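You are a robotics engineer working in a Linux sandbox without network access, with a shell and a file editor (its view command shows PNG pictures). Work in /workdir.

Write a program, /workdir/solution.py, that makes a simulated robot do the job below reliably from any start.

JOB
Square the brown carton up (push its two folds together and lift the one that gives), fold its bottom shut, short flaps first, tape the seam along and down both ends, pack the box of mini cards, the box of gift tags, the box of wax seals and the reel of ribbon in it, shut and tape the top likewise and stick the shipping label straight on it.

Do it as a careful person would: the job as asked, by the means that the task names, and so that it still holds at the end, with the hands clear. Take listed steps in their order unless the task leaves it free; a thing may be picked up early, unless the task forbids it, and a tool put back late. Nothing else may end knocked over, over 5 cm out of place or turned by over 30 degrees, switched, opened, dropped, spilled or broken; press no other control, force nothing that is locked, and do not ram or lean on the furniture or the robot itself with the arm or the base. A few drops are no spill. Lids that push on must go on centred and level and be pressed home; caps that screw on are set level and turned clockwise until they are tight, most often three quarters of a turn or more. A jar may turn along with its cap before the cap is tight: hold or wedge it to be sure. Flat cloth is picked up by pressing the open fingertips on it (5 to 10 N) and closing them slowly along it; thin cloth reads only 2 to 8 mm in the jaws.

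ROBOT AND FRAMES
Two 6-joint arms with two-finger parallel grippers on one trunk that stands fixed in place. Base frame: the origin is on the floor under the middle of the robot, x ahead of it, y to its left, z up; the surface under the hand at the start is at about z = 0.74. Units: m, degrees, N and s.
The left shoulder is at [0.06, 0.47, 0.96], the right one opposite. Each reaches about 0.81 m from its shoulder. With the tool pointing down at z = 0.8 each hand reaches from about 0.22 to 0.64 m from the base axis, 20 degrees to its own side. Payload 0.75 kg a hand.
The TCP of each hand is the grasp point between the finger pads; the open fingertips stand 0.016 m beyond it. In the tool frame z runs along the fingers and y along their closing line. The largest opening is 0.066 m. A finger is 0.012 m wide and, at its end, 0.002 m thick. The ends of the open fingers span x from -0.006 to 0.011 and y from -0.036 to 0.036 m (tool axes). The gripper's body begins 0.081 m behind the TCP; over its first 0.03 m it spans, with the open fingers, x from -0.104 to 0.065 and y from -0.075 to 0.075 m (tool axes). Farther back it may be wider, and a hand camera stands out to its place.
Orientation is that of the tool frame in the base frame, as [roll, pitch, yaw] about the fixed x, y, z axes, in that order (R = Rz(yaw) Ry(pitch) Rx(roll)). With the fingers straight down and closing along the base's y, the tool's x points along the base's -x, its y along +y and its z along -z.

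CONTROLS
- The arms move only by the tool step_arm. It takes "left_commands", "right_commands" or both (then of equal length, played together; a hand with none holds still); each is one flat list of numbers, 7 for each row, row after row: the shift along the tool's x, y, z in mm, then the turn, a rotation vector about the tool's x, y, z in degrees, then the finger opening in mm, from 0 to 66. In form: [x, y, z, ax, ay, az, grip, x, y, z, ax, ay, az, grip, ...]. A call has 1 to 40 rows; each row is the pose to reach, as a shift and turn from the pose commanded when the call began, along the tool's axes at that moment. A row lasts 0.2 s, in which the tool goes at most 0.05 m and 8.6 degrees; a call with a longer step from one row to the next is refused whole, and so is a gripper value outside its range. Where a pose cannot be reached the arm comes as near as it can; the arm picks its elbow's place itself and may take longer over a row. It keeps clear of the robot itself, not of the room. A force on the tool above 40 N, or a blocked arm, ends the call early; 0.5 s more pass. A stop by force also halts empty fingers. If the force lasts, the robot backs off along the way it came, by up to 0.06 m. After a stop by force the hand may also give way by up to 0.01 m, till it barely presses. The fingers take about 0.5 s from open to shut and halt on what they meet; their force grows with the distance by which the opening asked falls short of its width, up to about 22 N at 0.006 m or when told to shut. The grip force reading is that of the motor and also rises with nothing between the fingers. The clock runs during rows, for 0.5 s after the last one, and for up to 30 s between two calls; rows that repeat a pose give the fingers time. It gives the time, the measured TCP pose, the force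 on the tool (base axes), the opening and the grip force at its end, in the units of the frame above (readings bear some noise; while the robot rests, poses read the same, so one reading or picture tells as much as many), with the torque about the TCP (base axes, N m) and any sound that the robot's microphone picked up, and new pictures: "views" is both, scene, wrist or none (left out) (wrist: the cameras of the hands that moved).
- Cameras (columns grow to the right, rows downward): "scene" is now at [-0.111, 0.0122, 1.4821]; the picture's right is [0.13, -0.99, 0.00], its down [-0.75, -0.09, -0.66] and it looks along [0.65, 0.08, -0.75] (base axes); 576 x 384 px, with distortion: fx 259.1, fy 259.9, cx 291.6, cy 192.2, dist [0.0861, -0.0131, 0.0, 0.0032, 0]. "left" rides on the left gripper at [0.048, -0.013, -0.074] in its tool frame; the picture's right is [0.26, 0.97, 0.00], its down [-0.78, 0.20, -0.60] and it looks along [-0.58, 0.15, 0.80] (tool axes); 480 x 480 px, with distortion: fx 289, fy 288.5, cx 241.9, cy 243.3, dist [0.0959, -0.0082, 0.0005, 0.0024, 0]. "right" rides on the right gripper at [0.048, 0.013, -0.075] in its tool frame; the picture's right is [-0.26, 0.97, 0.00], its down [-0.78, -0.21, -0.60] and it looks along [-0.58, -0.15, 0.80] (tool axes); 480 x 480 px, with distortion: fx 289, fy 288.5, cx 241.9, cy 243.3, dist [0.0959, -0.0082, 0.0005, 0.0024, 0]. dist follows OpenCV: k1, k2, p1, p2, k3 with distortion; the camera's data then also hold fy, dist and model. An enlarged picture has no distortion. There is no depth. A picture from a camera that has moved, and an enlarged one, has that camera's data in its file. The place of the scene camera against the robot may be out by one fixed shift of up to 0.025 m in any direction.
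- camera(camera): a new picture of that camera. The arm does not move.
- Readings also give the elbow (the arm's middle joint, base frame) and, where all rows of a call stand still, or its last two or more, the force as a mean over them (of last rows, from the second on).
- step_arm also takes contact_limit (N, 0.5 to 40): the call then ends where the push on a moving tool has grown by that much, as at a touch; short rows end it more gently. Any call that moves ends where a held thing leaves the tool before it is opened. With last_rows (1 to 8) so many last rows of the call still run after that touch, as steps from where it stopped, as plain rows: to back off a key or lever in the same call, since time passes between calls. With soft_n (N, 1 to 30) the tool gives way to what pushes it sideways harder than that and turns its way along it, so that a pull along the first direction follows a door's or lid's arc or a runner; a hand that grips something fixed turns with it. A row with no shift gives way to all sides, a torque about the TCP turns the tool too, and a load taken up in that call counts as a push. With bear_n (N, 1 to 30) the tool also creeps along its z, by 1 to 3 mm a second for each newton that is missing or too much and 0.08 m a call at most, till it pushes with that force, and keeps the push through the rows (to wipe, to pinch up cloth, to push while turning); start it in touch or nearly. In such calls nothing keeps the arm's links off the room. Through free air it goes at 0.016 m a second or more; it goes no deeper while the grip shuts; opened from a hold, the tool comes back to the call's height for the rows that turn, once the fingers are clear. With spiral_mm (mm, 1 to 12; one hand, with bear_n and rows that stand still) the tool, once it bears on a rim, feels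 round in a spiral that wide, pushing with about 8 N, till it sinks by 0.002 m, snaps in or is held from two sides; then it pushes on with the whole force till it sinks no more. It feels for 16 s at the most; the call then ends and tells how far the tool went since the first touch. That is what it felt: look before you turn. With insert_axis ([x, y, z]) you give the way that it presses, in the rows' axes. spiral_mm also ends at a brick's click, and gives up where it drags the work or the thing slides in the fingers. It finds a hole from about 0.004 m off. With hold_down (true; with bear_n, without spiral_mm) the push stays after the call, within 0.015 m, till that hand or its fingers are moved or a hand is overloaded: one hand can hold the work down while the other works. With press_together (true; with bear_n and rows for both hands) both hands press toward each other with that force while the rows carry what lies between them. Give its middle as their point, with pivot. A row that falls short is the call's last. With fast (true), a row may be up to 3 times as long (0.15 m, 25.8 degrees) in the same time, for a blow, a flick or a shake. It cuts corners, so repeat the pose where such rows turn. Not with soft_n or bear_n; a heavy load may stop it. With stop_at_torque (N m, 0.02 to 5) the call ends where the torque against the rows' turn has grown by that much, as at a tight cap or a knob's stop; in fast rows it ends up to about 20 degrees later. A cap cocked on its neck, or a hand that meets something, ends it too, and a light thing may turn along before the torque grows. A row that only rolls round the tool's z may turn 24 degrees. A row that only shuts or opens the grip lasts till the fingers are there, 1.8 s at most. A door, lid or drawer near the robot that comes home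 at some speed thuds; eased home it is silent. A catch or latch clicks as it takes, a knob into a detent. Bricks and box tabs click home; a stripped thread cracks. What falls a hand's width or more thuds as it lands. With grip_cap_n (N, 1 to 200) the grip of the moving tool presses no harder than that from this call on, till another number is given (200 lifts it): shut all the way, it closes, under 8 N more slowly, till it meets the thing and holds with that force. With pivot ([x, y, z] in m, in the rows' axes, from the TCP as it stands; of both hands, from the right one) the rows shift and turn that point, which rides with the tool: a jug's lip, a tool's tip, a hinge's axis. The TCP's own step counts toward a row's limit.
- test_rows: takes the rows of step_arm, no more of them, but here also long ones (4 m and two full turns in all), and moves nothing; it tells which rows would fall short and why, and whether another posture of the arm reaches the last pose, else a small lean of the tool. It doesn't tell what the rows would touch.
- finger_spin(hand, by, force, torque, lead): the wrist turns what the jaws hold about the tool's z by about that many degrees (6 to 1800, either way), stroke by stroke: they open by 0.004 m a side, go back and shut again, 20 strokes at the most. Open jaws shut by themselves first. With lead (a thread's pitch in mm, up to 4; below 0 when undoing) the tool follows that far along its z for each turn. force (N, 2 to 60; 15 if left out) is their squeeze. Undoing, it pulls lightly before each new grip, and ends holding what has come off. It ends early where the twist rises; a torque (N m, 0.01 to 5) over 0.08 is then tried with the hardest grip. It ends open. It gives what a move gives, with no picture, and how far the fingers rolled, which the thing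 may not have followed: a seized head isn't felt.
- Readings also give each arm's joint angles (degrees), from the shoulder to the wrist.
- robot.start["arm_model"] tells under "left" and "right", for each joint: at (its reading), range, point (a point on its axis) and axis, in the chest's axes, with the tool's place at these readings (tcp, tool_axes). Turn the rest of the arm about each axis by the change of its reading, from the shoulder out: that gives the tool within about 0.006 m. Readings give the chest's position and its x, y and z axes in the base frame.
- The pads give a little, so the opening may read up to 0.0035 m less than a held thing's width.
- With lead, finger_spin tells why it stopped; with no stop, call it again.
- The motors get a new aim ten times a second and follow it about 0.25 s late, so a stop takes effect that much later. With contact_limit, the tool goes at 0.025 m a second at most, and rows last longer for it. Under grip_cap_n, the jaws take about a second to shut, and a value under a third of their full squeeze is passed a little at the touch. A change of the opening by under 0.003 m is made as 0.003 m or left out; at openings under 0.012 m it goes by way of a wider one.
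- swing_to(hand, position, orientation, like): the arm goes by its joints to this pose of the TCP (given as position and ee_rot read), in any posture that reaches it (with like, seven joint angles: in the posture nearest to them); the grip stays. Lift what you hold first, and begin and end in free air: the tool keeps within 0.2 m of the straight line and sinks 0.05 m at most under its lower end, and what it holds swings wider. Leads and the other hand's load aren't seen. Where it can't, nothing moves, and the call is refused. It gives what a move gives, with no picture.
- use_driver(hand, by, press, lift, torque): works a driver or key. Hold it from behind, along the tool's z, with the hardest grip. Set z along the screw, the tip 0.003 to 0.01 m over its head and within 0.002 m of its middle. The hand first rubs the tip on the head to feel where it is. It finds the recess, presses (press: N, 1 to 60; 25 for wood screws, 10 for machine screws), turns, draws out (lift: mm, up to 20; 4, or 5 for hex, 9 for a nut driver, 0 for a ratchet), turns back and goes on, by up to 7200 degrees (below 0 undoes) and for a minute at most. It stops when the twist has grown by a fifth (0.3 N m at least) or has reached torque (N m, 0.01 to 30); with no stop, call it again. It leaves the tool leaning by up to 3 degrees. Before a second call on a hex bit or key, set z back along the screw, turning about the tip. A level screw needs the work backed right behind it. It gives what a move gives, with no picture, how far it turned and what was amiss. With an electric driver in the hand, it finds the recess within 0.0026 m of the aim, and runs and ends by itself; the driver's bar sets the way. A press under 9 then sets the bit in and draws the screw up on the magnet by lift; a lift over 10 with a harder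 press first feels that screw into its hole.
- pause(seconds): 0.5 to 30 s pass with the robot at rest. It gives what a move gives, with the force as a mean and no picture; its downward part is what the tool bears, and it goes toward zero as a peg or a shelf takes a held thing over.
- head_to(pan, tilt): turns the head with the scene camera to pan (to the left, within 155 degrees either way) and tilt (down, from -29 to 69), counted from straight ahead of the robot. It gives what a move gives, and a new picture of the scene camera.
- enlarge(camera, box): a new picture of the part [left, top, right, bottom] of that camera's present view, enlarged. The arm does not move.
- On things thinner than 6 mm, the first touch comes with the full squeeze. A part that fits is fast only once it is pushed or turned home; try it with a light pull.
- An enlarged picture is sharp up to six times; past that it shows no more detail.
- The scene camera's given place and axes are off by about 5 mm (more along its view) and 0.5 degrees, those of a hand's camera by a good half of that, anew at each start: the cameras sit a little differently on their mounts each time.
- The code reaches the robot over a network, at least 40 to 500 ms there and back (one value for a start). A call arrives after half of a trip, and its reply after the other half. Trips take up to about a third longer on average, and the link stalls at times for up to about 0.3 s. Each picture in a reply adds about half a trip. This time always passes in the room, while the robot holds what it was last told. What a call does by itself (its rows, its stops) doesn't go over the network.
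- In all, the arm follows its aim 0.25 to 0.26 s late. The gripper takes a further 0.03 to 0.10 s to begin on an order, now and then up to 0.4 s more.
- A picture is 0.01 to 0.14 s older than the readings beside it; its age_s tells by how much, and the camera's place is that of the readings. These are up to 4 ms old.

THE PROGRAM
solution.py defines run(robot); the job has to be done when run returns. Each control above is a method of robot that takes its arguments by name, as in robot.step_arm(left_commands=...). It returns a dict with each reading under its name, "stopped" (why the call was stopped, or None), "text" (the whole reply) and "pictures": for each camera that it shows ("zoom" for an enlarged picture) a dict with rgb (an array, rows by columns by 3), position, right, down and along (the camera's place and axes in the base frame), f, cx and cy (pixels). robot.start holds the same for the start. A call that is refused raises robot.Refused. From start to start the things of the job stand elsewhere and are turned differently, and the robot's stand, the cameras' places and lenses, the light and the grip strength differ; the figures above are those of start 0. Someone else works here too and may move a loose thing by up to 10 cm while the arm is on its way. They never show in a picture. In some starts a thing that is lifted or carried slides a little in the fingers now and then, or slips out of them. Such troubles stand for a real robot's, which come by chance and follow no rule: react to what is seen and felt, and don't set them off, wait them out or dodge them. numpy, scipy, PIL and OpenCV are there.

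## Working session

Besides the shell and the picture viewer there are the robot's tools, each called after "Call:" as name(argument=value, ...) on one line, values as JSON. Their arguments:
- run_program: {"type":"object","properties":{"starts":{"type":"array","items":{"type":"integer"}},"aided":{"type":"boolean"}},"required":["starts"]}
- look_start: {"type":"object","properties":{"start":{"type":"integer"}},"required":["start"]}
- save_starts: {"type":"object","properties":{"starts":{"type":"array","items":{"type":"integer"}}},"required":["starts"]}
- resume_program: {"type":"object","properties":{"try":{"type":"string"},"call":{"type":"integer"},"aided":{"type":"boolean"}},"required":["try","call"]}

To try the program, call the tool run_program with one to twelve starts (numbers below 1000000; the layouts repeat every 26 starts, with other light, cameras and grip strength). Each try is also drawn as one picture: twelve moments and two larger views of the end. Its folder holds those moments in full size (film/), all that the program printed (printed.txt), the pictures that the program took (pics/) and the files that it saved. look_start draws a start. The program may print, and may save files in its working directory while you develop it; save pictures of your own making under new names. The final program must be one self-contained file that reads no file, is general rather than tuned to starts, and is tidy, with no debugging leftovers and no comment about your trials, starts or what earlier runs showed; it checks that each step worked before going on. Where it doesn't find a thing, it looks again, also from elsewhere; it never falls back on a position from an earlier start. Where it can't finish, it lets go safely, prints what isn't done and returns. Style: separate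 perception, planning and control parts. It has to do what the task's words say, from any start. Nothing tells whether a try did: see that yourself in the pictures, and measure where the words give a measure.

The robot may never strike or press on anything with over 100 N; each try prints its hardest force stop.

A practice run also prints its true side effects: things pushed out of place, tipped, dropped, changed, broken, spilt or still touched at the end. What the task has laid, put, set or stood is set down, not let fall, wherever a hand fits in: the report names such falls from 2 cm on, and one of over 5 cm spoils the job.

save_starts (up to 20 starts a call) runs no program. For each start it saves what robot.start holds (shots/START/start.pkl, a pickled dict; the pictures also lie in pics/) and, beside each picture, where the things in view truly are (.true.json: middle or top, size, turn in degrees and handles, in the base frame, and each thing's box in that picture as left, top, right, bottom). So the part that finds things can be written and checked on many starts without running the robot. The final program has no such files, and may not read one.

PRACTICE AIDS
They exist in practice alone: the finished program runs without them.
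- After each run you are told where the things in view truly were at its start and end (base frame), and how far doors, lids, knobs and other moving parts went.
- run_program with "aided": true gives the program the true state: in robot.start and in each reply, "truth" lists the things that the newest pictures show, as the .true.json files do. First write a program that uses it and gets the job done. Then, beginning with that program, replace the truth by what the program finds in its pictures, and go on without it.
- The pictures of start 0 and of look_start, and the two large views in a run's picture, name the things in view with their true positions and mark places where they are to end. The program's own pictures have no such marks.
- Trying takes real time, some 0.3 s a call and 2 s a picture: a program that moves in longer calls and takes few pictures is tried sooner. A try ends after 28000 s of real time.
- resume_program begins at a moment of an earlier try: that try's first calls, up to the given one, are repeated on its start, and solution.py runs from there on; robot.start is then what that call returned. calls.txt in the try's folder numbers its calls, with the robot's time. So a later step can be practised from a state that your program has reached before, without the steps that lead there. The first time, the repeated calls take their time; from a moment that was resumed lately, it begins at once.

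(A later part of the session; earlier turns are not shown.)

```bash
cd /workdir && cat dev/motion.py dev/eyes.py dev/job.py dev/dbg.py exp/a6.py
```

```text
class Arm:
    """Turns the pose that is wanted of one arm into the pose to command, allowing for its sag and friction."""

    def __init__(self, side, pose, sent, joints):
        self.side, self.goal, self.sent, self.joints = side, pose, sent, joints
        self.trim, self.drag = Pose(np.zeros(3)), np.zeros(2)

    def aim(self, goal, zero):
        q = solve(self.side, Pose(goal.p + self.trim.p, self.trim.R @ goal.R), self.joints)
        self.drag = np.clip(self.drag + (q - self.joints)[1:3] / 0.2, -1, 1)
        self.joints = q
        elbow, wrist, tool = chain(self.side, q)
        moment = 8.1 * elbow + 11.9 * wrist + 0.81 * tool.R[:, 2] - 20 * SHOULDER[self.side]
        load = moment @ heading(SIGN[self.side] * q[0])
        lead = vec(0.55 + 0.07 * abs(load), 0.45) * self.drag - vec(0.085 * load, 0.05)
        return chain(self.side, q - zero + vec(0, *lead, 0, 0, 0))[2]


class Rig:
    """The robot, commanded and read in true poses of the base frame."""

    def __init__(self, robot):
        self.robot, self.last, self.calibration = robot, robot.start, Calibration()
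        self.arm, self.heard = {}, ''
        self.grip = {s: 1000 * self.width(s) for s in SIDES}
        for s in SIDES:
            self.restart(s)

    def restart(self, side):
        self.arm[side] = Arm(side, self.pose(side), self.reading(side), self.joints(side) + self.calibration.zero[side])

    def reading(self, side):
        return Pose(self.last[side + '_position'], Rotation.from_euler('xyz', self.last[side + '_ee_rot'], degrees=True).as_matrix())

    def pose(self, side):
        return self.calibration.correction(side, self.joints(side)) @ self.reading(side)

    def tip(self, side):
        return self.pose(side) @ TIP

    def goal(self, side):
        return self.arm[side].goal

    def joints(self, side):
        return np.delete(np.array(self.last[side + '_joint angles'], float), 2)

    def force(self, side):
        return np.array(self.last[side + '_force'], float)

    def width(self, side):
        return self.last[side + '_grip_width']

    def call(self, name, **args):
        try:
            reply = getattr(self.robot, name)(**args)
        except self.robot.Refused as refusal:
            raise Trouble('the robot refused a move (%s)' % refusal)
        if 'left_position' in reply:
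            self.last = reply
        self.heard += ' '.join(line for line in reply['text'].split('\n') if 'heard' in line)
        return reply

    def swing(self, side, pose, *then):
        """A move by the joints, through free air, into a posture that also suits the poses to follow."""
        arm = Arm(side, pose, None, posture(side, (pose,) + then)[1])
        arm.drag = np.sign(arm.joints - self.arm[side].joints)[1:3]
        arm.sent = arm.aim(pose, self.calibration.zero[side])
        reply = self.call('swing_to', hand=side, position=arm.sent.p.tolist(), like=np.insert(arm.joints, 2, 0.0).tolist(),
                          orientation=Rotation.from_matrix(arm.sent.R).as_euler('xyz', degrees=True).tolist())
        self.arm[side] = arm
        self.check(reply, [side])

    def check(self, reply, sides):
        if reply['stopped'] or 'out of reach' in reply['text']:
            for s in sides:
                self.restart(s)
            raise Trouble('an arm was stopped (%s)' % (reply['stopped'] or 'out of reach'))

    def play(self, tracks, **options):
        """Sends rows: tracks maps a side to a list of (pose, opening), one for each row."""
        rows, sent = [], {s: self.arm[s].sent for s in tracks}
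        for s in tracks:
            self.arm[s].joints[3] = self.joints(s)[3]
        for step in zip(*tracks.values()):
            aims = {s: self.arm[s].aim(pose, self.calibration.zero[s]) for s, (pose, _) in zip(tracks, step)}
            parts = 1 + int(max(max(norm(aims[s].p - sent[s].p) / 0.047, norm(rotvec(aims[s].R @ sent[s].R.T)) / 8.2) for s in aims))
            rows += [{s: (sent[s].toward(aims[s], k / parts), *row) for s, row in zip(tracks, step)} for k in range(1, parts + 1)]
            sent = aims
        for i in range(0, len(rows), 40):
            args = {}
            for s in tracks:
                back, numbers = self.arm[s].sent.inv(), []
                for pose, _, grip in (row[s] for row in rows[i:i + 40]):
                    numbers += [*(1000 * (back @ pose).p), *rotvec((back @ pose).R), np.clip(grip, 0, 66)]
                args[s + '_commands'] = [round(float(v), 3) for v in numbers]
            reply = self.call('step_arm', **args, **options)
            for s, row in rows[i:i + 40][-1].items():
                self.arm[s].sent, self.arm[s].goal, self.grip[s] = row
            self.check(reply, tracks)

    def go(self, ways, speed=0.18, spin=38.0, grip=None, rest=0, **options):
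        """Moves hands through way points, which are reached together: ways maps a side to a pose or a list of poses."""
        ways = {s: w if isinstance(w, list) else [w] for s, w in ways.items()}
        legs = max(len(w) for w in ways.values())
        ways = {s: [self.goal(s)] + w + [w[-1]] * (legs - len(w)) for s, w in ways.items()}
        stops = []
        for i in range(legs):
            rows = np.ceil(max(max(norm(w[i + 1].p - w[i].p) / speed, norm(rotvec(w[i].R.T @ w[i + 1].R)) / spin, 1e-3) / 0.2
                               for w in ways.values()))
            stops += [(i, k / rows) for k in np.arange(1, rows + 1)]
        stops += stops[-1:] * rest
        self.play({s: [(w[i].toward(w[i + 1], t), self.grip[s] if grip is None else grip) for i, t in stops]
                   for s, w in ways.items()}, **options)

    def settle(self, *sides):
        """In free air: takes what the hands still lack of their goals into the trim, and makes it up."""
        for _ in range(3):
            off = [s for s in sides if norm(self.tip(s) - self.goal(s) @ TIP) > 0.002]
            for s in off:
                arm, now = self.arm[s], self.pose(s)
                arm.trim = Pose(arm.trim.p + 0.85 * (arm.goal.p - now.p), arm.goal.R @ now.R.T @ arm.trim.R)
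            if off:
                self.go({s: self.goal(s) for s in off})

    def jaws(self, side, opening, **options):
        self.go({side: self.goal(side)}, grip=opening, rest=1, **options)


class Eyes:
    """Takes pictures and puts the calibration on them."""

    def __init__(self, rig):
        self.rig, self.white, self.frame = rig, None, None

    def placed(self, name, view):
        view.pose = self.rig.calibration.camera(name, view.pose, self.rig.joints(name) if name in SIDES else None)
        return view

    def scene(self):
        view = View(self.rig.call('head_to', pan=0, tilt=48)['pictures']['scene'])
        self.white, self.frame = view.white, view
        return self.placed('scene', view)

    def close_up(self, point, radius):
        """An enlarged view from the scene camera of what lies within radius of a point."""
        (u, v), half = self.frame.project(point), max(radius * self.frame.scale(point), 32)
        height, width = self.frame.light.shape
        box = [int(max(u - 1.5 * half, 0)), int(max(v - half, 0)), int(min(u + 1.5 * half, width)), int(min(v + half, height))]
        return self.placed('scene', View(self.rig.call('enlarge', camera='scene', box=box)['pictures']['zoom'], self.white))

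    def hand(self, side):
        return self.placed(side, View(self.rig.call('camera', camera=side)['pictures'][side]))


class Job:
    def __init__(self, rig):
        self.rig, self.eyes = rig, Eyes(rig)

    def park(self, *sides):
        for s in sides or SIDES:
            if norm(self.rig.goal(s).p - parked(s).p) > 0.01:
                self.rig.swing(s, parked(s))

    def locate_flat(self):
        self.park()
        place = find_flat(self.eyes.scene())
        if place is None:
            raise Trouble('the flat carton is not to be seen')
        view = self.eyes.close_up(vec(*place[:2], TABLE), 0.2)
        return fit_flat(view, place)[0], view

    def calibrate(self):
        """Learns the errors of joints and cameras from pictures of the flat carton."""
        rig = self.rig
        for _ in range(3):
            rig.calibration = Calibration()
            place, view = self.locate_flat()
            sights = [('scene', view, None, sight_flat(view, place))]
            for side in SIDES:
                for pose in calibration_poses(side, vec(*place[:2], TABLE)):
                    rig.swing(side, pose)
                    rig.call('pause', seconds=0.5)
                    view = self.eyes.hand(side)
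                    sights.append((side, view, rig.joints(side), sight_flat(view, place)))
                self.park(side)
            if norm((self.locate_flat()[0] - place) * (1, 1, 0.003)) < 0.003:
                _, miss = rig.calibration.fit([s for s in sights if s[3] is not None], place)
                print('calibration', miss, [s[3] is not None for s in sights], rig.calibration.zero, rig.calibration.mount)
                if miss < 0.002:
                    for side in SIDES:
                        rig.swing(side, parked(side))
                    return
        raise Trouble('the cameras and arms could not be calibrated')

    def see_lying(self, front, corner):
        """The front wall's frame and the corner's angle of the lying carton, which is about as given."""
        view = self.eyes.close_up(front.p + 0.06 * Z, 0.19)
        fits = [fit_faces([view], lambda x: lying_carton(*x).faces(), (*front.p[:2], yaw_of(front), guess), (0.015, 0.015, 5, 12))
                for guess in (corner, corner - 12, corner + 12)]
        x, share = max(fits, key=lambda fit: fit[1])
        note(self, 'lying', x, share)
        return level(x[0], x[1], TABLE, x[2]), x[3], share

    def lift_fold(self, place):
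        """Pushes the two folds together and lifts the one that gives. Returns the frame of the front wall."""
        rig = self.rig
        front = level(place[0], place[1], TABLE, place[2]) @ Pose(-SHORT / 2 * X)
        rig.swing('left', stop_pose(front, 0.02, 0.12, 73), *(stop_pose(front, 0, 0, pitch) for pitch in (73, 60, 48, 36)))
        rig.swing('right', lift_pose(front, 0, 0.16, 0.12), *(lift_pose(front, a, 0.12) for a in range(0, 151, 15)))
        for height in (0.002, 0.0035, 0.001, 0.003, 0.002):
            rig.go({'left': stop_pose(front, 0.004, 0.016, 73), 'right': lift_pose(front, 0, 0.152, 0.016)}, grip=50)
            rig.settle(*SIDES)
            rig.go({'left': stop_pose(front, 0.004, -0.004, 73), 'right': lift_pose(front, 0, 0.152, height)}, speed=0.05)
            rig.settle('right')
            for radius in np.arange(0.124, 0.103, -0.004):
                rig.go({'right': lift_pose(front, 0, radius, height)}, speed=0.04)
                if norm(rig.force('right')) > 24:
                    break
            rig.show('pushed', ['right']); print(radius, rig.force('right'))
            start, fold = rig.goal('right'), front @ (-LONG / 2 * X)
            rig.go({'right': [Pose(start.turned(front.R[:, 1], -a, fold).p, start.R) for a in (4, 8, 12, 15)]}, speed=0.04)
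            rig.show('lift', ['right']); print(rig.force('right'))
            seen, corner, share = self.see_lying(front, 38)
            if corner > 25 and share > 0.6:
                return seen
            rig.go({'right': [lift_pose(front, 10, 0.135), lift_pose(front, 2, 0.148), lift_pose(front, 0, 0.16, 0.02)]}, speed=0.06)
            front = self.see_lying(front, 3)[0]
        raise Trouble('the fold does not rise')

    def square(self, place):
        """Opens the carton and bends its creases past square for so long that it stays square."""
        rig, front = self.rig, self.lift_fold(place)
        for _ in range(3):
            rig.go({'left': stop_pose(front, -0.004, 0.002, 36)})
            rig.go({'right': [lift_pose(front, a, 0.118) for a in range(50, 121, 10)]}, speed=0.08)
            rig.go({'left': [stop_pose(front, 0.05, 0.03, 36), stop_pose(front, 0.11, 0.15, 36)]})
            front, angle = self.see_lying(front, 122)[0], 136.0
            for _ in range(3):
                rig.go({'right': lift_pose(front, angle, 0.12)}, speed=0.05)
                front, corner, _ = self.see_lying(front, 132)
                if corner > WIDEST - 1:
                    break
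                angle += 1 + WIDEST - corner
            rig.call('pause', seconds=5)
            rig.go({'right': [lift_pose(front, a, 0.12) for a in np.linspace(angle, 70, 7)] + [lift_pose(front, 45, 0.22)]}, speed=0.12)
            front, corner, _ = self.see_lying(front, 89)
            if corner > 87.5:
                return front, corner
            rig.go({'left': [stop_pose(front, 0.05, 0.03, 36), stop_pose(front, 0.01, 0.005, 36)], 'right': lift_pose(front, 50, 0.15)})
        raise Trouble('the carton does not stay square')

    def see_standing(self, flaps, spread=10):
        """Fits the standing carton, with its upper flaps at about these angles."""
        view = self.eyes.close_up(self.rim.p - 0.02 * Z, 0.17)
        start = (*self.rim.p[:2], yaw_of(self.rim), 90, *flaps)
        x, share = fit_faces([view], lambda x: standing_carton(self.upright, *x).faces(), start, (0.015, 0.015, 6, 5) + (spread,) * 4,
                             (0.03, 0.02, 0.012, 0.007, 0.004))
        note(self, 'standing', x, share)
        self.rim, self.corner, self.flaps = self.rim_at(x), x[3], x[4:]
        return share

    def rim_at(self, place):
        return level(place[0], place[1], TABLE + DEEP + (CARD if self.upright else 0.0705), place[2])

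    def stand_up(self, front, corner):
        """Takes the carton by a flap and stands it upside down on the site."""
        rig, start = self.rig, lying_carton(*front.p[:2], yaw_of(front), corner).pose
        start = start.shifted(SHORT / 2 * cos(corner) * start.R[:, 0])
        poses = standing_up(start, SITE)
        way = [flap_pinch(pose, 0, 14 - 1.4 * i) for i, pose in enumerate(poses)]
        before = [flap_pinch(start, 0.06, 22).shifted(0.08 * Z), flap_pinch(start, 0.05, 20)]
        rig.go({'right': rig.goal('right').shifted(0.08 * Z)})
        self.park('right')
        rig.swing('left', *before, *way)
        rig.go({'left': before[1]}, grip=45)
        rig.settle('left')
        rig.go({'left': way[0]}, speed=0.08)
        rig.jaws('left', 0)
        rig.show('pinch', ['left'])
        rig.go({'left': way[1:]}, speed=0.1)
        rig.settle('left')
        rig.go({'left': way[-1].shifted(-0.041 * Z)}, speed=0.04)
        rig.jaws('left', 30)
        rig.go({'left': [flap_pinch(poses[-1], back, 0).shifted(-0.04 * Z) for back in (0.04, 0.11)]})
        self.upright = False
        self.rim = self.rim_at(SITE)
        self.park('left')
        self.see_standing((0, 0, 0, 0), 4)

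    def fold_short_flaps(self, start=0):
        """Pushes both short flaps in at once, then creases each between the jaws until it stays down."""
        rig = self.rig
        for s in SIDES:
            rig.swing(s, short_flap_pose(self.rim, s, start, 0.14, 0.06), *(short_flap_pose(self.rim, s, a) for a in (start, 45, 90)))
        rig.go({s: short_flap_pose(self.rim, s, start, gap=0.025) for s in SIDES}, grip=0)
        rig.settle(*SIDES)
        rig.go({s: [short_flap_pose(self.rim, s, a) for a in np.linspace(start, 88, 7)] for s in SIDES}, speed=0.05)
        rig.show('short')
        rig.go({s: [short_flap_pose(self.rim, s, a) for a in (70, 40)] + [short_flap_pose(self.rim, s, 0, 0.13, 0.05)] for s in SIDES}, speed=0.1)
        self.park()
        self.see_standing((0, 48, 0, 48))
        for s in SIDES:
            rig.swing(s, pliers_pose(self.rim, s, 0.1))
            rig.go({s: pliers_pose(self.rim, s, 0.06)}, grip=46)
            rig.settle(s)
            rig.go({s: pliers_pose(self.rim, s, -0.036)}, speed=0.05)
            rig.show('pliers', [s])
            for opening in (25, 15, 15, 46):
                rig.jaws(s, opening)
            rig.go({s: pliers_pose(self.rim, s, 0.1)}, speed=0.1)
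            self.park(s)
            self.see_standing((0, 92 if s == 'right' else self.flaps[1], 0, 92))

    def fold_long_flaps(self, start=0):
        """Pushes both long flaps down, and leaves the left hand holding them across the seam."""
        rig, rim = self.rig, self.rim
        steps = ((0.012, 0.052), (0.03, 0.046), (0.04, 0.036), (0.043, 0.02), (0.043, 0.002))
        out = -0.06 * sin(-start) - 0.02
        for s in SIDES:
            rig.swing(s, long_flap_pose(rim, s, out - 0.03, 0.14), *(long_flap_pose(rim, s, *step) for step in steps))
        rig.go({s: long_flap_pose(rim, s, out, 0.052 * cos(start)) for s in SIDES}, grip=0)
        rig.settle(*SIDES)
        for step in steps:
            rig.go({s: long_flap_pose(rim, s, *step) for s in SIDES}, speed=0.05)
            rig.show(str(step))
        rig.look(rim.p, 0.17, 'folded')
        rig.go({'left': [hold_pose(rim, 0.01, 0.027, 0.012), hold_pose(rim, 0.025, -0.008, 0.012), hold_pose(rim, 0.025, -0.008, -0.005)]}, speed=0.05)
        rig.go({'right': [long_flap_pose(rim, 'right', 0.04, 0.025), long_flap_pose(rim, 'right', -0.06, 0.1)]}, speed=0.1)
        self.park('right')
        rig.show('bridge', ['left']); rig.look(rim.p, 0.17, 'bridge')
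import os, json, pickle, builtins, warnings, time, traceback, copyreg, io
warnings.filterwarnings('ignore')
np.set_printoptions(precision=4,suppress=True,linewidth=200)
def print(*a,**k):
    with open('log.txt','a') as f: builtins.print(*a,file=f)
def truth_of(reply):
    return {t['name']: t for t in (reply.get('truth') or [])}
def f3(v): return np.round(np.asarray(v,float),4).tolist()
def mm(v): return np.round(1000*np.asarray(v,float),1).tolist()
def pack(o):
    if isinstance(o,dict): return {k:pack(v) for k,v in o.items()}
    if type(o) in (list,tuple): return type(o)(pack(v) for v in o)
    if isinstance(o,View): return {'__c':'View','K':o.K,'dist':o.dist,'pose':pack(o.pose),'shape':o.light.shape}
    if hasattr(o,'__dict__'): return {'__c':type(o).__name__,**pack(o.__dict__)}
    return o.copy() if isinstance(o,np.ndarray) else o
def unpack(o):
    if isinstance(o,dict):
        d={k:unpack(v) for k,v in o.items() if k!='__c'}
        if '__c' not in o: return d
        c=globals()[o['__c']]; n=c.__new__(c); n.__dict__.update(d)
        if c is View: n.light=np.zeros(d['shape'],np.float32)
        return n
    return type(o)(unpack(v) for v in o) if type(o) in (list,tuple) else o
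class DRig(Rig):
    """Rig with logging, and with its state saved at each call so that tries can be resumed."""
    def __init__(self, robot):
        super().__init__(robot)
        os.makedirs('pic',exist_ok=True); self.trace=[]; self.n=0; self.truth=truth_of(robot.start); self.states={}; self.fresh=self.truth
    def resume(self,run,call):
        S=pickle.load(open(f'/workdir/runs/{run}/state.pkl','rb')); self.states={k:v for k,v in S.items() if k<=call}
        st=unpack(S[call]); self.n=call; self.truth={**st['truth'],**self.truth}
        self.__dict__.update(st['rig']); self.job.__dict__.update(st['job']); self.job.eyes.__dict__.update(st['eyes'])
    def snap(self):
        J=self.job
        self.states[self.n]=pack(dict(rig={k:getattr(self,k) for k in ('arm','grip','calibration','heard')}|{'last':{k:v for k,v in self.last.items() if k not in('pictures','truth','arm_model')}},truth=self.truth,
            job={k:v for k,v in J.__dict__.items() if k not in('rig','eyes')},eyes={k:v for k,v in J.eyes.__dict__.items() if k!='rig'}))
    def dump(self):
        self.snap(); pickle.dump(self.states,open('state.pkl','wb')); pickle.dump(self.trace,open('trace.pkl','wb'))
        if self.trace: print('wall',round(self.trace[-1]['wall']-self.trace[0]['wall']),'s, sim',self.last['t'],'calls',self.n)
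    def call(self,name,**a):
        self.snap()
        r=super().call(name,**a); self.n+=1
        self.truth.update(truth_of(r))
        extra=[l for l in r['text'].split('\n') if not l.startswith(('left_','right_','chest','head pan','t:'))]
        extra=[l[:110] for l in extra if l!='taken' and 'joints allow' not in l and not l.startswith(('stops so far','stopped in'))]
        self.trace.append(dict(n=self.n,name=name,args=a,reply={k:v for k,v in r.items() if k!='pictures'},wall=time.time()))
        for c,p in (r.get('pictures') or {}).items():
            cv2.imwrite(f'pic/{self.n:03d}_{c}.png',p['rgb'][...,::-1]); self.trace[-1].setdefault('pics',{})[c]={k:v for k,v in p.items() if k!='rgb'}
        if r.get('truth'): self.fresh=truth_of(r)
        if (extra and name!='enlarge') or r.get('stopped'): print(f'  #{self.n} {name} stopped={str(r.get("stopped"))[:90]} {extra}')
        return r
    def play(self,tracks,**o):
        for s,t in tracks.items():
            over=max(norm(reach_of(s,P)) for P,_ in t)-STRETCH
            if over>0.002: print(f'  !! #{self.n+1} {s} beyond reach by {over:.3f}')
        return super().play(tracks,**o)
    def show(self,tag='',sides=('left','right')):
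        for s in sides:
            m=self.pose(s); c=self.goal(s)
            print(f'#{self.n} {tag} {s[0]} tip={f3(m@TIP)} err={mm(m@TIP-c@TIP)} rerr={np.round(rotvec(m.R@c.R.T),1).tolist()} w={self.width(s)} gf={self.last[s+"_gripper_force"]} q={self.joints(s).round().astype(int).tolist()}')
    def parts(self,tag=''):
        T=self.fresh; c=T.get('brown carton',{})
        print(f'#{self.n}',tag,'carton',c.get('centre'),c.get('yaw'),c.get('tilt'),' '.join(f"{''.join(w[0] for w in k[13:].split()[:2]).replace('bb','Bb').replace('bt','Bt')}={t['now']}" for k,t in sorted(T.items()) if 'now' in t and (t['now']>2 or t['now']<-2)))
    def look(self,P,radius,tag=None):
        v=self.job.eyes.close_up(np.asarray(P,float),radius)
        if tag is not None: self.parts(tag)
        return v
def experiment(fn,resume=None):
    def run(robot):
        g=DRig(robot); g.job=Job(g)
        if resume: g.resume(*resume)
        try: fn(g,g.job)
        except Exception: print(traceback.format_exc()[-900:])
        finally: g.dump()
    return run
def true_carton(g):
    """frame at the body's centre: x left->right wall, y toward the front wall, z toward the top"""
    T=g.fresh; c=T['brown carton']; F=np.array(c['centre'])
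    ax=lambda n: unit(T['brown carton '+n]['axis']) if 'brown carton '+n in T else None
    ez=None
    for n,s in (('left wall',-1),('back wall',-1),('right wall',-1)):
        if ax(n) is not None: ez=s*ax(n); break
    ex=None
    for n,s in (('back bottom flap',1),('front bottom flap',-1),('back top flap',-1),('front top flap',1)):
        if ax(n) is not None: ex=s*ax(n); break
    if ex is None: ex=heading(c['yaw'])
    ex=unit(ex-ez*(ex@ez)); ey=np.cross(ez,ex)
    w=[T['brown carton '+n]['now'] for n in ('left wall','right wall') if 'brown carton '+n in T] or [180-T['brown carton back wall']['now']]
    a=np.radians(w[0])
    return Pose(F-0.0715*np.sin(a)*ey+0.07*np.cos(a)*ex,np.column_stack([ex,ey,ez])),w[0]
def note(J,tag,x,share):
    g=J.rig
    try:
        C,w=true_carton(g); T=g.fresh; t=f3(T['brown carton']['centre'][:2] if tag=='lying' else C.p[:2])+[round(yaw_of(C),1),w]
        t+=[f"{k.split()[2][0]}{k.split()[3][0]}={v['now']}" for k,v in sorted(T.items()) if 'flap' in k and abs(v['now'])>2]
    except Exception as e: t='no truth'
    print(f'#{g.n}',tag,f3(x[:2]),np.round(x[2:],1).tolist(),round(share,2),'TRUE',*t)

def true_gun(g,guess):
    t=g.fresh['blue tape gun']; c=np.array(t['centre']); h=np.array(t['handles'][0]); tilt=t.get('tilt') or 0
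    def f(x):
        R=from_rotvec(x)@guess.R
        return np.concatenate([(R@HANDLE-(h-c))/0.0005,[(np.degrees(np.arccos(np.clip(R[2,2],-1,1)))-tilt)/0.4],x/15])
    return Pose(c,from_rotvec(least_squares(f,np.zeros(3)).x)@guess.R)
def gun_note(g,tag,psi=55):
    T=g.pose('right')
    if 'blue tape gun' not in g.fresh: print(f'#{g.n}',tag,'gun not in view'); return
    G=true_gun(g,T@grip_on_gun(psi).inv()); M=G.inv()@T
    print(f'#{g.n}',tag,'tcp in gun',mm(M.p),'psi',round(np.degrees(np.arctan2(M.R[2,2],M.R[0,2])),1),'y',np.round(M.R[:,1],2).tolist(),'roller',f3(G@ROLLER),'w',g.width('right'))
    return G
def main(g,J):
    J.see_standing((0,0,0,0),4)
    J.fold_short_flaps()
    J.fold_long_flaps()
    s,gun=find_gun(J.eyes.scene()); print(s,gun,g.fresh['blue tape gun'])
    s,gun=find_gun(J.eyes.close_up(gun.p,0.2),gun.p); print(s,gun)
    P=gun_lifted(gun,0,75)
    g.swing('right',P.shifted(0.15*Z),P); g.go({'right':P.shifted(0.05*Z)},grip=44); g.settle('right'); J.eyes.hand('right')
    g.go({'right':P},speed=0.05); g.show('down',['right']); g.jaws('right',0); g.show('shut',['right'])
    W=[gun_lifted(gun,a,75-0.3*a) for a in range(10,71,10)]
    g.go({'right':W+[W[-1].shifted(0.05*Z)]},speed=0.08); g.show('up',['right'])
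    g.look(g.pose('right').p-0.1*Z,0.2); gun_note(g,'hang',10)
    p=vec(0.44,-0.26,1.08)
    for pitch in (30,10,35):
        g.go({'right':Pose(p,pointing(pitch,35))},spin=20); g.show('pitch',['right']); g.look(p-0.11*Z,0.17); gun_note(g,f'pitch {pitch}',45)
run=experiment(main,('058_start16',101))
```

```bash
cd /workdir && cat dev/camera.py dev/shapes.py dev/find.py
```

```text
class View:
    """A picture with its camera; light, warm and tint are its colours, counted from the table's white."""

    def __init__(self, picture, white=None):
        self.rgb = np.asarray(picture['rgb'])
        axes = np.column_stack([picture['right'], picture['down'], picture['along']])
        self.pose = Pose(picture['position'], Rotation.from_matrix(axes).as_matrix())
        self.K = np.array([[picture['f'], 0, picture['cx']], [0, picture.get('fy', picture['f']), picture['cy']], [0, 0, 1]])
        self.dist = np.array(picture.get('dist', np.zeros(5)), float)
        r, g, b = cv2.split(np.log(cv2.GaussianBlur(self.rgb.astype(np.float32), (0, 0), 0.7) + 3))
        self.colours = np.dstack([(r + g + b) / 3, r - b, g - (r + b) / 2])
        self.white = self.table_white() if white is None else white
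        self.colours -= self.white
        self.light, self.warm, self.tint = cv2.split(self.colours)

    def table_white(self):
        grid = np.stack(np.meshgrid(np.linspace(0.28, 0.7, 40), np.linspace(-0.45, 0.45, 60), [TABLE]), -1)
        seen = self.sample(self.colours, self.project(grid.reshape(-1, 3)))
        seen = seen[np.isfinite(seen[:, 0])]
        return np.median(seen[seen[:, 0] >= np.percentile(seen[:, 0], 60)], 0) if len(seen) > 20 else np.float32([5.3, 0, 0])

    @staticmethod
    def sample(image, pixels):
        px = np.asarray(pixels, np.float32)
        where = (px[..., 1].ravel(), px[..., 0].ravel())
        planes = [map_coordinates(p, where, order=1, cval=np.nan) for p in np.moveaxis(np.atleast_3d(image), 2, 0)]
        return np.stack(planes, -1).reshape(px.shape[:-1] + image.shape[2:])

    def project(self, points):
        P = self.pose.inv() @ np.asarray(points, float)
        depth = np.maximum(P[..., 2], 1e-4)
        x, y = P[..., 0] / depth, P[..., 1] / depth
        k1, k2, p1, p2, k3 = self.dist
        r2 = np.minimum(x * x + y * y, 4.0)
        gain = 1 + r2 * (k1 + r2 * (k2 + r2 * k3))
        u = x * gain + 2 * p1 * x * y + p2 * (r2 + 2 * x * x)
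        v = y * gain + p1 * (r2 + 2 * y * y) + 2 * p2 * x * y
        return np.stack([self.K[0, 0] * u + self.K[0, 2], self.K[1, 1] * v + self.K[1, 2]], -1)

    def rays(self, pixels):
        px = np.asarray(pixels, float)
        xy = cv2.undistortPoints(px.reshape(-1, 1, 2), self.K, self.dist).reshape(-1, 2)
        d = np.column_stack([xy, np.ones(len(xy))]) @ self.pose.R.T
        return (d / np.linalg.norm(d, axis=1, keepdims=True)).reshape(px.shape[:-1] + (3,))

    def on_plane(self, pixels, point, normal=Z):
        d = self.rays(pixels)
        return self.pose.p + d * (((point - self.pose.p) @ normal) / (d @ normal))[..., None]

    def at_height(self, pixels, z):
        return self.on_plane(pixels, z * Z)

    def scale(self, points):
        """Pixels to the metre at these points."""
        return self.K[0, 0] / np.maximum((np.asarray(points) - self.pose.p) @ self.pose.R[:, 2], 0.02)


def card_like(colours):
    """How much each colour looks like brown card or the tape on it, from 0 to 1."""
    light, warm, tint = np.moveaxis(np.nan_to_num(colours), -1, 0)
    return ramp(warm, 0.12, 0.40) * ramp(np.abs(tint - 0.03), 0.16, 0.10) * ramp(light, -2.0, -1.6)


def table_like(colours):
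    light, warm, tint = np.moveaxis(np.nan_to_num(colours, nan=-2), -1, 0)
    return ramp(np.abs(warm), 0.25, 0.12) * ramp(np.abs(tint), 0.12, 0.06) * ramp(light, -0.7, -0.4)


def hue_like(colours, hue, strength):
    """How much each colour is of this hue (degrees; red-brown 0, green 90, blue 180) and at least about this strong."""
    light, warm, tint = np.moveaxis(np.nan_to_num(colours), -1, 0)
    off = np.abs(wrap(np.degrees(np.arctan2(1.155 * tint, warm)) - hue))
    return ramp(np.hypot(warm, 1.155 * tint), 0.5 * strength, 1.5 * strength) * ramp(off, 24, 14) * ramp(light, -2.2, -1.8)


LONG, SHORT, DEEP, FLAP, CARD = 0.2, 0.14, 0.1, 0.07, 0.003
WIDEST = 135.0


class Carton:
    """The carton: x runs along the long walls, y to the front wall, z to the top. Flap angles count inward."""

    def __init__(self, pose, corner=90.0, bottom=(0, 0, 0, 0), top=(0, 0, 0, 0)):
        self.pose, self.corner, self.bottom, self.top = pose, corner, np.array(bottom, float), np.array(top, float)

    def faces(self):
        """The outer faces of the four walls, bottom flaps and top flaps, each as a corner and two edges."""
        across = heading(-self.corner)
        faces = np.zeros((3, 4, 3, 3))
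        walls = ((X, -SHORT / 2 * across, LONG), (across, LONG / 2 * X, SHORT),
                 (-X, SHORT / 2 * across, LONG), (-across, -LONG / 2 * X, SHORT))
        for i, (along, middle, length) in enumerate(walls):
            out = np.cross(Z, along)
            hinge, width, flap = (DEEP / 2, 0.198, 0.0705) if length == LONG else (DEEP / 2 - CARD, 0.134, 0.072)
            faces[0, i] = middle + CARD * out - (length / 2 + 0.002) * along - hinge * Z, (length + 0.004) * along, 2 * hinge * Z
            for k, (end, fold) in enumerate(((-Z, self.bottom[i]), (Z, self.top[i]))):
                c, s = np.cos(np.radians(fold)), np.sin(np.radians(fold))
                root = middle + CARD * (c * out + max(s, 0) * end) + hinge * end
                faces[k + 1, i] = root - width / 2 * along, width * along, flap * (c * end - s * out)
        faces = faces.reshape(12, 3, 3) @ self.pose.R.T
        faces[:, 0] += self.pose.p
        return faces


def cast(faces, origin, rays):
    """For each ray the nearest face that it meets (-1 for none) and its distance."""
    corner, u, v = faces.transpose(1, 0, 2)
    normal = np.cross(u, v)
    duals = np.linalg.inv(np.stack([u, v, normal], -1))
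    far = ((corner - origin) * normal).sum(1) / (rays @ normal.T + 1e-15)
    a, b = (((origin - corner) * d).sum(1) + far * (rays @ d.T) for d in (duals[:, 0], duals[:, 1]))
    far = np.where((far > 0) & (a >= 0) & (a <= 1) & (b >= 0) & (b <= 1), far, 9.0)
    nearest = far.min(1)
    return np.where(nearest < 9, far.argmin(1), -1), nearest


def rim(faces, count=12):
    """Points round the edges of the faces, with the edges' directions and their faces' numbers."""
    t = (np.arange(count) + 0.7) / (count + 0.4)
    a, b = np.concatenate([t, t, 0 * t, 0 * t + 1]), np.concatenate([0 * t, 0 * t + 1, t, t])
    points = faces[:, None, 0] + a[:, None] * faces[:, None, 1] + b[:, None] * faces[:, None, 2]
    return points.reshape(-1, 3), np.repeat(faces[:, 1:], 2 * count, 1).reshape(-1, 3), np.repeat(np.arange(len(faces)), 4 * count)


def match_edges(view, faces, reach):
    """Looks across each visible edge of the card for the edge in the picture, up to reach (m) away."""
    points, ways, owner = rim(faces)
    px, scale = view.project(points), view.scale(points)
    tangent = view.project(points + 0.01 * ways) - px
    tangent /= np.linalg.norm(tangent, axis=1, keepdims=True) + 1e-9
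    normal = tangent[:, ::-1] * [1, -1]
    distance = np.linalg.norm(points - view.pose.p, axis=1)
    sides = [cast(faces, view.pose.p, view.rays(px + s * 0.003 * scale[:, None] * normal)) for s in (-1, 1)]
    (face_a, _), (face_b, _) = sides
    open_view = cast(faces, view.pose.p, (points - view.pose.p) / distance[:, None])[1] > distance - 0.004
    planes = np.cross(faces[:, 1], faces[:, 2])
    planes /= np.linalg.norm(planes, axis=1, keepdims=True)
    outline = (face_a < 0) != (face_b < 0)
    bend = (face_a >= 0) & (face_b >= 0) & ((np.abs((planes[face_a] * planes[face_b]).sum(1)) < 0.85)
                                            | (np.abs(sides[0][1] - sides[1][1]) > 0.03) & (face_a != face_b))
    inside = (px > 3).all(1) & (px < np.array(view.light.shape[::-1]) - 4).all(1)
    use = np.flatnonzero(open_view & inside & (outline | bend) & ((face_a == owner) | (face_b == owner)))
    normal = np.where((face_a < 0)[:, None], -normal, normal)[use]
    step = np.maximum(0.5, reach * scale[use] / 14)
    offsets = np.arange(-17, 18) * step[:, None]
    grid = px[use, None, None] + offsets[..., None, None] * normal[:, None, None] \
        + np.arange(-2, 3)[:, None] * (0.0012 * scale[use, None] * tangent[use])[:, None, None]
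    strip = view.sample(view.colours, grid).mean(2)
    card, light = card_like(strip), np.nan_to_num(strip[..., 0], nan=-3)
    before, after = (lambda a: (a[:, :-6] + a[:, 1:-5] + a[:, 2:-4]) / 3), (lambda a: (a[:, 4:-2] + a[:, 5:-1] + a[:, 6:]) / 3)
    outer = (before(card) - after(card)) * ramp(light[:, 6:], -1.1, -0.8)
    inner = np.tanh(np.abs(before(light) - after(light)) / 0.25) * np.minimum(before(card), after(card))
    score = np.where(outline[use, None], outer, inner) * (1 - 0.3 * np.linspace(-1, 1, 29) ** 2)
    near = np.abs(np.arange(29) - score.argmax(1)[:, None]) <= 3
    peak = near * np.maximum(score - 0.6 * score.max(1, keepdims=True), 0) + 1e-9 * near
    found = (peak * offsets[:, 3:-3]).sum(1) / peak.sum(1)
    weight = ramp(score.max(1), 0.12, 0.5) * np.where(outline[use], 1.0, 0.6)
    return use, normal, px[use] + found[:, None] * normal, weight, scale[use]


def fit_faces(views, build, start, spread, reaches=(0.02, 0.012, 0.007, 0.004)):
    """Varies the numbers of build until its faces lie on the card's edges. Returns them and the share of edge that fits."""
    start, spread = np.array(start, float), np.array(spread, float)
    x = start.copy()
    for reach in reaches:
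        matches = [match_edges(view, build(x), reach) for view in views]

        def misses(x):
            points = rim(build(x))[0]
            return np.concatenate([((view.project(points[use]) - px) * normal).sum(1) / scale
                                   for view, (use, normal, px, _, scale) in zip(views, matches)])

        weight = np.concatenate([m[3] for m in matches])
        slopes = np.column_stack([(misses(x + 0.01 * s) - misses(x - 0.01 * s)) / 0.02 for s in np.diag(spread)])
        miss, move = misses(x), np.zeros(len(x))
        for width in np.geomspace(reach, reach / 5, 6):
            w = weight / (1 + ((miss + slopes @ move) / width) ** 2) ** 2 / 0.004 ** 2
            move = np.linalg.solve(slopes.T @ (w[:, None] * slopes) + np.eye(len(x)), (start - x) / spread - slopes.T @ (w * miss))
        x = x + move * spread
    fits = (weight > 0.2) & (np.abs(misses(x)) < 0.0025)
    return x, fits.sum() / max(len(fits), 1)


GOODS = {  # size, inset of the top's coloured border, hue, least colour strength
    'box of mini cards': (vec(0.095, 0.056, 0.034), 0.0078, 27, 0.16),
    'box of gift tags': (vec(0.085, 0.046, 0.028), 0.0065, -54, 0.12),
    'box of wax seals': (vec(0.060, 0.050, 0.030), 0.0060, 178, 0.16),
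    'reel of ribbon': (vec(0.054, 0.054, 0.028), 0.0035, -36, 0.55)}
REEL = 'reel of ribbon'
ROLL, HANDLE, ROLLER = vec(0.036, 0.0075, 0), vec(-0.089, -0.019, 0), vec(0.1415, -0.0505, 0)
GUN_HEIGHT, FEEDER_TOP = TABLE + 0.029, TABLE + 0.075


def ground_map(view, z, step, middle=(0.52, 0.0), half=(0.34, 0.66)):
    """The view as a map of the plane at height z: its points and their colours."""
    xs, ys = (m + np.arange(-h, h, step) for m, h in zip(middle, half))
    grid = np.stack(np.meshgrid(xs, ys, [z], indexing='ij'), -1)[:, :, 0]
    return grid, view.sample(view.colours, view.project(grid))


def oblong(length, width):
    return lambda x, y: np.maximum(np.abs(x) - length / 2, np.abs(y) - width / 2)


def disc(radius):
    return lambda x, y: np.hypot(x, y) - radius


def best_match(grid, likeness, shape, ring, turns):
    """Where on a map a shape stands out most from the ring round it: the score and the pose."""
    step = grid[1, 0, 0] - grid[0, 0, 0]
    n = int(np.hypot(1 - shape(1.0, 0.0) + ring, 1 - shape(0.0, 1.0) + ring) / step) + 1
    x, y = np.mgrid[-n:n + 1, -n:n + 1] * step
    found = []
    for turn in turns:
        out = shape(x * cos(turn) + y * sin(turn), y * cos(turn) - x * sin(turn))
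        inside = ramp(out, step / 2, -step / 2)
        around = (1 - inside) * ramp(out, ring + step / 2, ring - step / 2)
        inside = inside * (out > -1.5 * ring)
        score = cv2.filter2D(likeness.astype(np.float32), -1, inside / inside.sum() - around / around.sum(),
                             borderType=cv2.BORDER_CONSTANT)
        at = np.unravel_index(score.argmax(), score.shape)
        found.append((score[at], level(*grid[at], turn)))
    return max(found, key=lambda f: f[0])


def find_shape(view, z, likeness, shape, ring, turns, near=None):
    """A coarse search of the table, or of the place near, and a fine one."""
    area = {} if near is None else dict(middle=near[:2], half=(0.17, 0.17))
    grid, colours = ground_map(view, z, 0.002, **area)
    _, pose = best_match(grid, likeness(colours), shape, ring, turns)
    grid, colours = ground_map(view, z, 0.0007, pose.p[:2], (0.075, 0.075))
    return best_match(grid, likeness(colours), shape, ring, yaw_of(pose) + np.arange(-4, 4.1, 1.0) if len(turns) > 1 else turns)


def find_good(view, name, floor=TABLE, near=None):
    """The score and the pose of the middle of a good's top."""
    size, border, hue, strength = GOODS[name]
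    if name == REEL:
        return find_shape(view, floor + size[2], lambda c: hue_like(c, hue, strength), disc(size[0] / 2 - border), border, [0], near)
    return find_shape(view, floor + size[2], lambda c: -hue_like(c, hue, strength), oblong(*(size[:2] - 2 * border)), border,
                      np.arange(-90, 90, 6.0), near)


def find_label(view, near=None):
    """The score and the pose of the label on its feeder, with x pointing from its free end to the other."""
    return max((find_shape(view, FEEDER_TOP, lambda c: ramp(np.nan_to_num(c[..., 0], nan=grey), grey - 0.15, grey + 0.15),
                           oblong(0.1, 0.06), 0.004, np.arange(-50, 51, 5.0), near) for grey in (-0.4, -0.7, -1.0)), key=lambda f: f[0])


def find_gun(view, near=None):
    """The score and the pose of the lying tape gun, from the blue core of its roll and its blue handle."""
    def blue(colours):
        return hue_like(colours, 178, 0.4)

    score, core = find_shape(view, GUN_HEIGHT + 0.025, lambda c: (blue(c) - hue_like(c, 3, 0.45)) / 2, disc(0.0375), 0.012, [0], near)
    grid, colours = ground_map(view, GUN_HEIGHT, 0.001, core.p[:2], (0.24, 0.24))
    span = norm(grid[..., :2] - core.p[:2])
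    count, labels, stats, centres = cv2.connectedComponentsWithStats(np.uint8((blue(colours) > 0.5) & (span > 0.085) & (span < 0.17)))
    if count < 2:
        return 0.0, core
    handle = grid[labels == 1 + stats[1:, cv2.CC_STAT_AREA].argmax()]
    out = np.median(span[labels == 1 + stats[1:, cv2.CC_STAT_AREA].argmax()])
    yaw = bearing(core.p - handle.mean(0)) - np.degrees(np.arcsin((ROLL - HANDLE)[1] / out))
    return score * min(1.0, len(handle) / 1500), level(*core.p[:2], GUN_HEIGHT, yaw) @ Pose(-ROLL)


def flat_carton(x, y, yaw):
    """The flat carton with its middle there and its back wall toward yaw."""
    way = heading(yaw)
    return Carton(Pose(vec(x, y, TABLE + 0.0052), np.column_stack([way, -Z, np.cross(Z, way)])), 2.0)


def find_flat(view):
    """Middle and direction of the flat carton, to half a turn, or None."""
    grid, colours = ground_map(view, TABLE + 0.008, 0.006)
    score, pose = best_match(grid, card_like(colours) - table_like(colours), oblong(LONG + SHORT, DEEP + 2 * FLAP), 0.03,
                             np.arange(-90, 90, 5.0))
    return vec(*pose.p[:2], yaw_of(pose)) if score > 1.0 else None


def fit_flat(view, place):
    """Refines the flat carton's place, and tells its two ends apart by the slots between the upper flaps."""
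    def build(x):
        return flat_carton(*x).faces()

    def slots(x):
        across = np.concatenate([np.linspace(0.06, 0.11, 12), -np.linspace(0.06, 0.11, 12)])
        points = np.stack(np.meshgrid((SHORT - LONG) / 2 + np.linspace(-0.014, 0.014, 29), across, [0]), -1)[:, :, 0]
        light = view.sample(view.light, view.project(level(x[0], x[1], TABLE + 0.009, x[2]) @ points))
        return np.nanmedian(np.nanmedian(light, 1) - np.nanmin(light, 1))

    fits = [fit_faces([view], build, place + vec(0, 0, turn), (0.02, 0.02, 6)) for turn in (0, 180)]
    x, share = max(fits, key=lambda fit: slots(fit[0]))
    return vec(x[0], x[1], wrap(x[2])), share


def sight_flat(view, place):
    """Pairs points on the flat carton's edges, in its own frame, with the edges in a picture from an uncertain place."""
    carton = flat_carton(*place)

    def build(x):
        move = Pose(view.pose.p) @ nudge(x) @ Pose(-view.pose.p)
        return Carton(move @ carton.pose, carton.corner).faces()

    fits = [fit_faces([view], build, np.zeros(6), (0.02, 0.02, 0.02, 5, 5, 5), reaches)
            for reaches in ((0.04, 0.025, 0.015, 0.008, 0.004, 0.003), (0.02, 0.012, 0.007, 0.004, 0.003))]
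    x, share = max(fits, key=lambda fit: fit[1])
    use, normal, px, weight, scale = match_edges(view, build(x), 0.003)
    keep = weight > 0.2
    if share < 0.45 or keep.sum() < 30:
        return None
    return rim(Carton(Pose(np.zeros(3)), carton.corner).faces())[0][use][keep], normal[keep] / scale[keep, None], px[keep]


class Calibration:
    """The errors of the joints' zeros and of the cameras' mounts."""

    def __init__(self):
        self.zero = {s: np.zeros(6) for s in SIDES}
        self.mount = {camera: np.zeros(6) for camera in SIDES + ('scene',)}

    def correction(self, side, q):
        """The move from where a hand is read to where it is."""
        return chain(side, q + self.zero[side])[2] @ chain(side, q)[2].inv()

    def camera(self, name, pose, q):
        pose = pose @ nudge(self.mount[name])
        return self.correction(name, q) @ pose if name in SIDES else pose

    def fit(self, sights, place):
        """Sights are (camera, view, joints, edge pairs) of the flat carton. Returns its place and the typical miss."""
        zero, mount = vec(1.0, 0.5, 0.5, 3, 1.2, 3), vec(0.002, 0.002, 0.005, 0.3, 0.3, 0.3)
        spread = np.concatenate([zero, zero, mount, mount, (0.015, 0.015, 0.015, 0.5, 0.5, 0.5, 0.05, 0.05, 5)])

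        def misses(x):
            values = x * spread
            self.zero = dict(zip(SIDES, values[:12].reshape(2, 6)))
            self.mount = dict(zip(SIDES + ('scene',), values[12:30].reshape(3, 6)))
            carton, parts = flat_carton(*(place + values[30:])).pose, []
            for name, view, q, (points, normal, px) in sights:
                seen = view.pose @ self.camera(name, view.pose, q).inv() @ carton
                parts.append(((view.project(seen @ points) - px) * normal).sum(1) / 0.002)
            return np.concatenate(parts + [x])

        x = least_squares(misses, np.zeros(len(spread)), loss='soft_l1', f_scale=0.6, diff_step=None, max_nfev=25).x
        return place + (x * spread)[30:], 0.002 * np.median(np.abs(misses(x)[:-len(x)]))


def lying_carton(x, y, yaw, corner):
    """The opened carton lying on its front wall, whose middle is at x, y."""
    way = heading(yaw)
    middle = vec(x, y, TABLE + CARD) + SHORT / 2 * (cos(corner) * way + sin(corner) * Z)
    return Carton(Pose(middle, np.column_stack([way, -Z, np.cross(Z, way)])), corner)


def standing_carton(upright, x, y, yaw, corner, *flaps):
    """The carton on its shut bottom, or else upside down on its open flaps; flaps are the angles of the upper four."""
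    height = TABLE + DEEP / 2 + (CARD if upright else 0.0705)
    return Carton(level(x, y, height, yaw), corner, [90 * upright] * 4, flaps)
```

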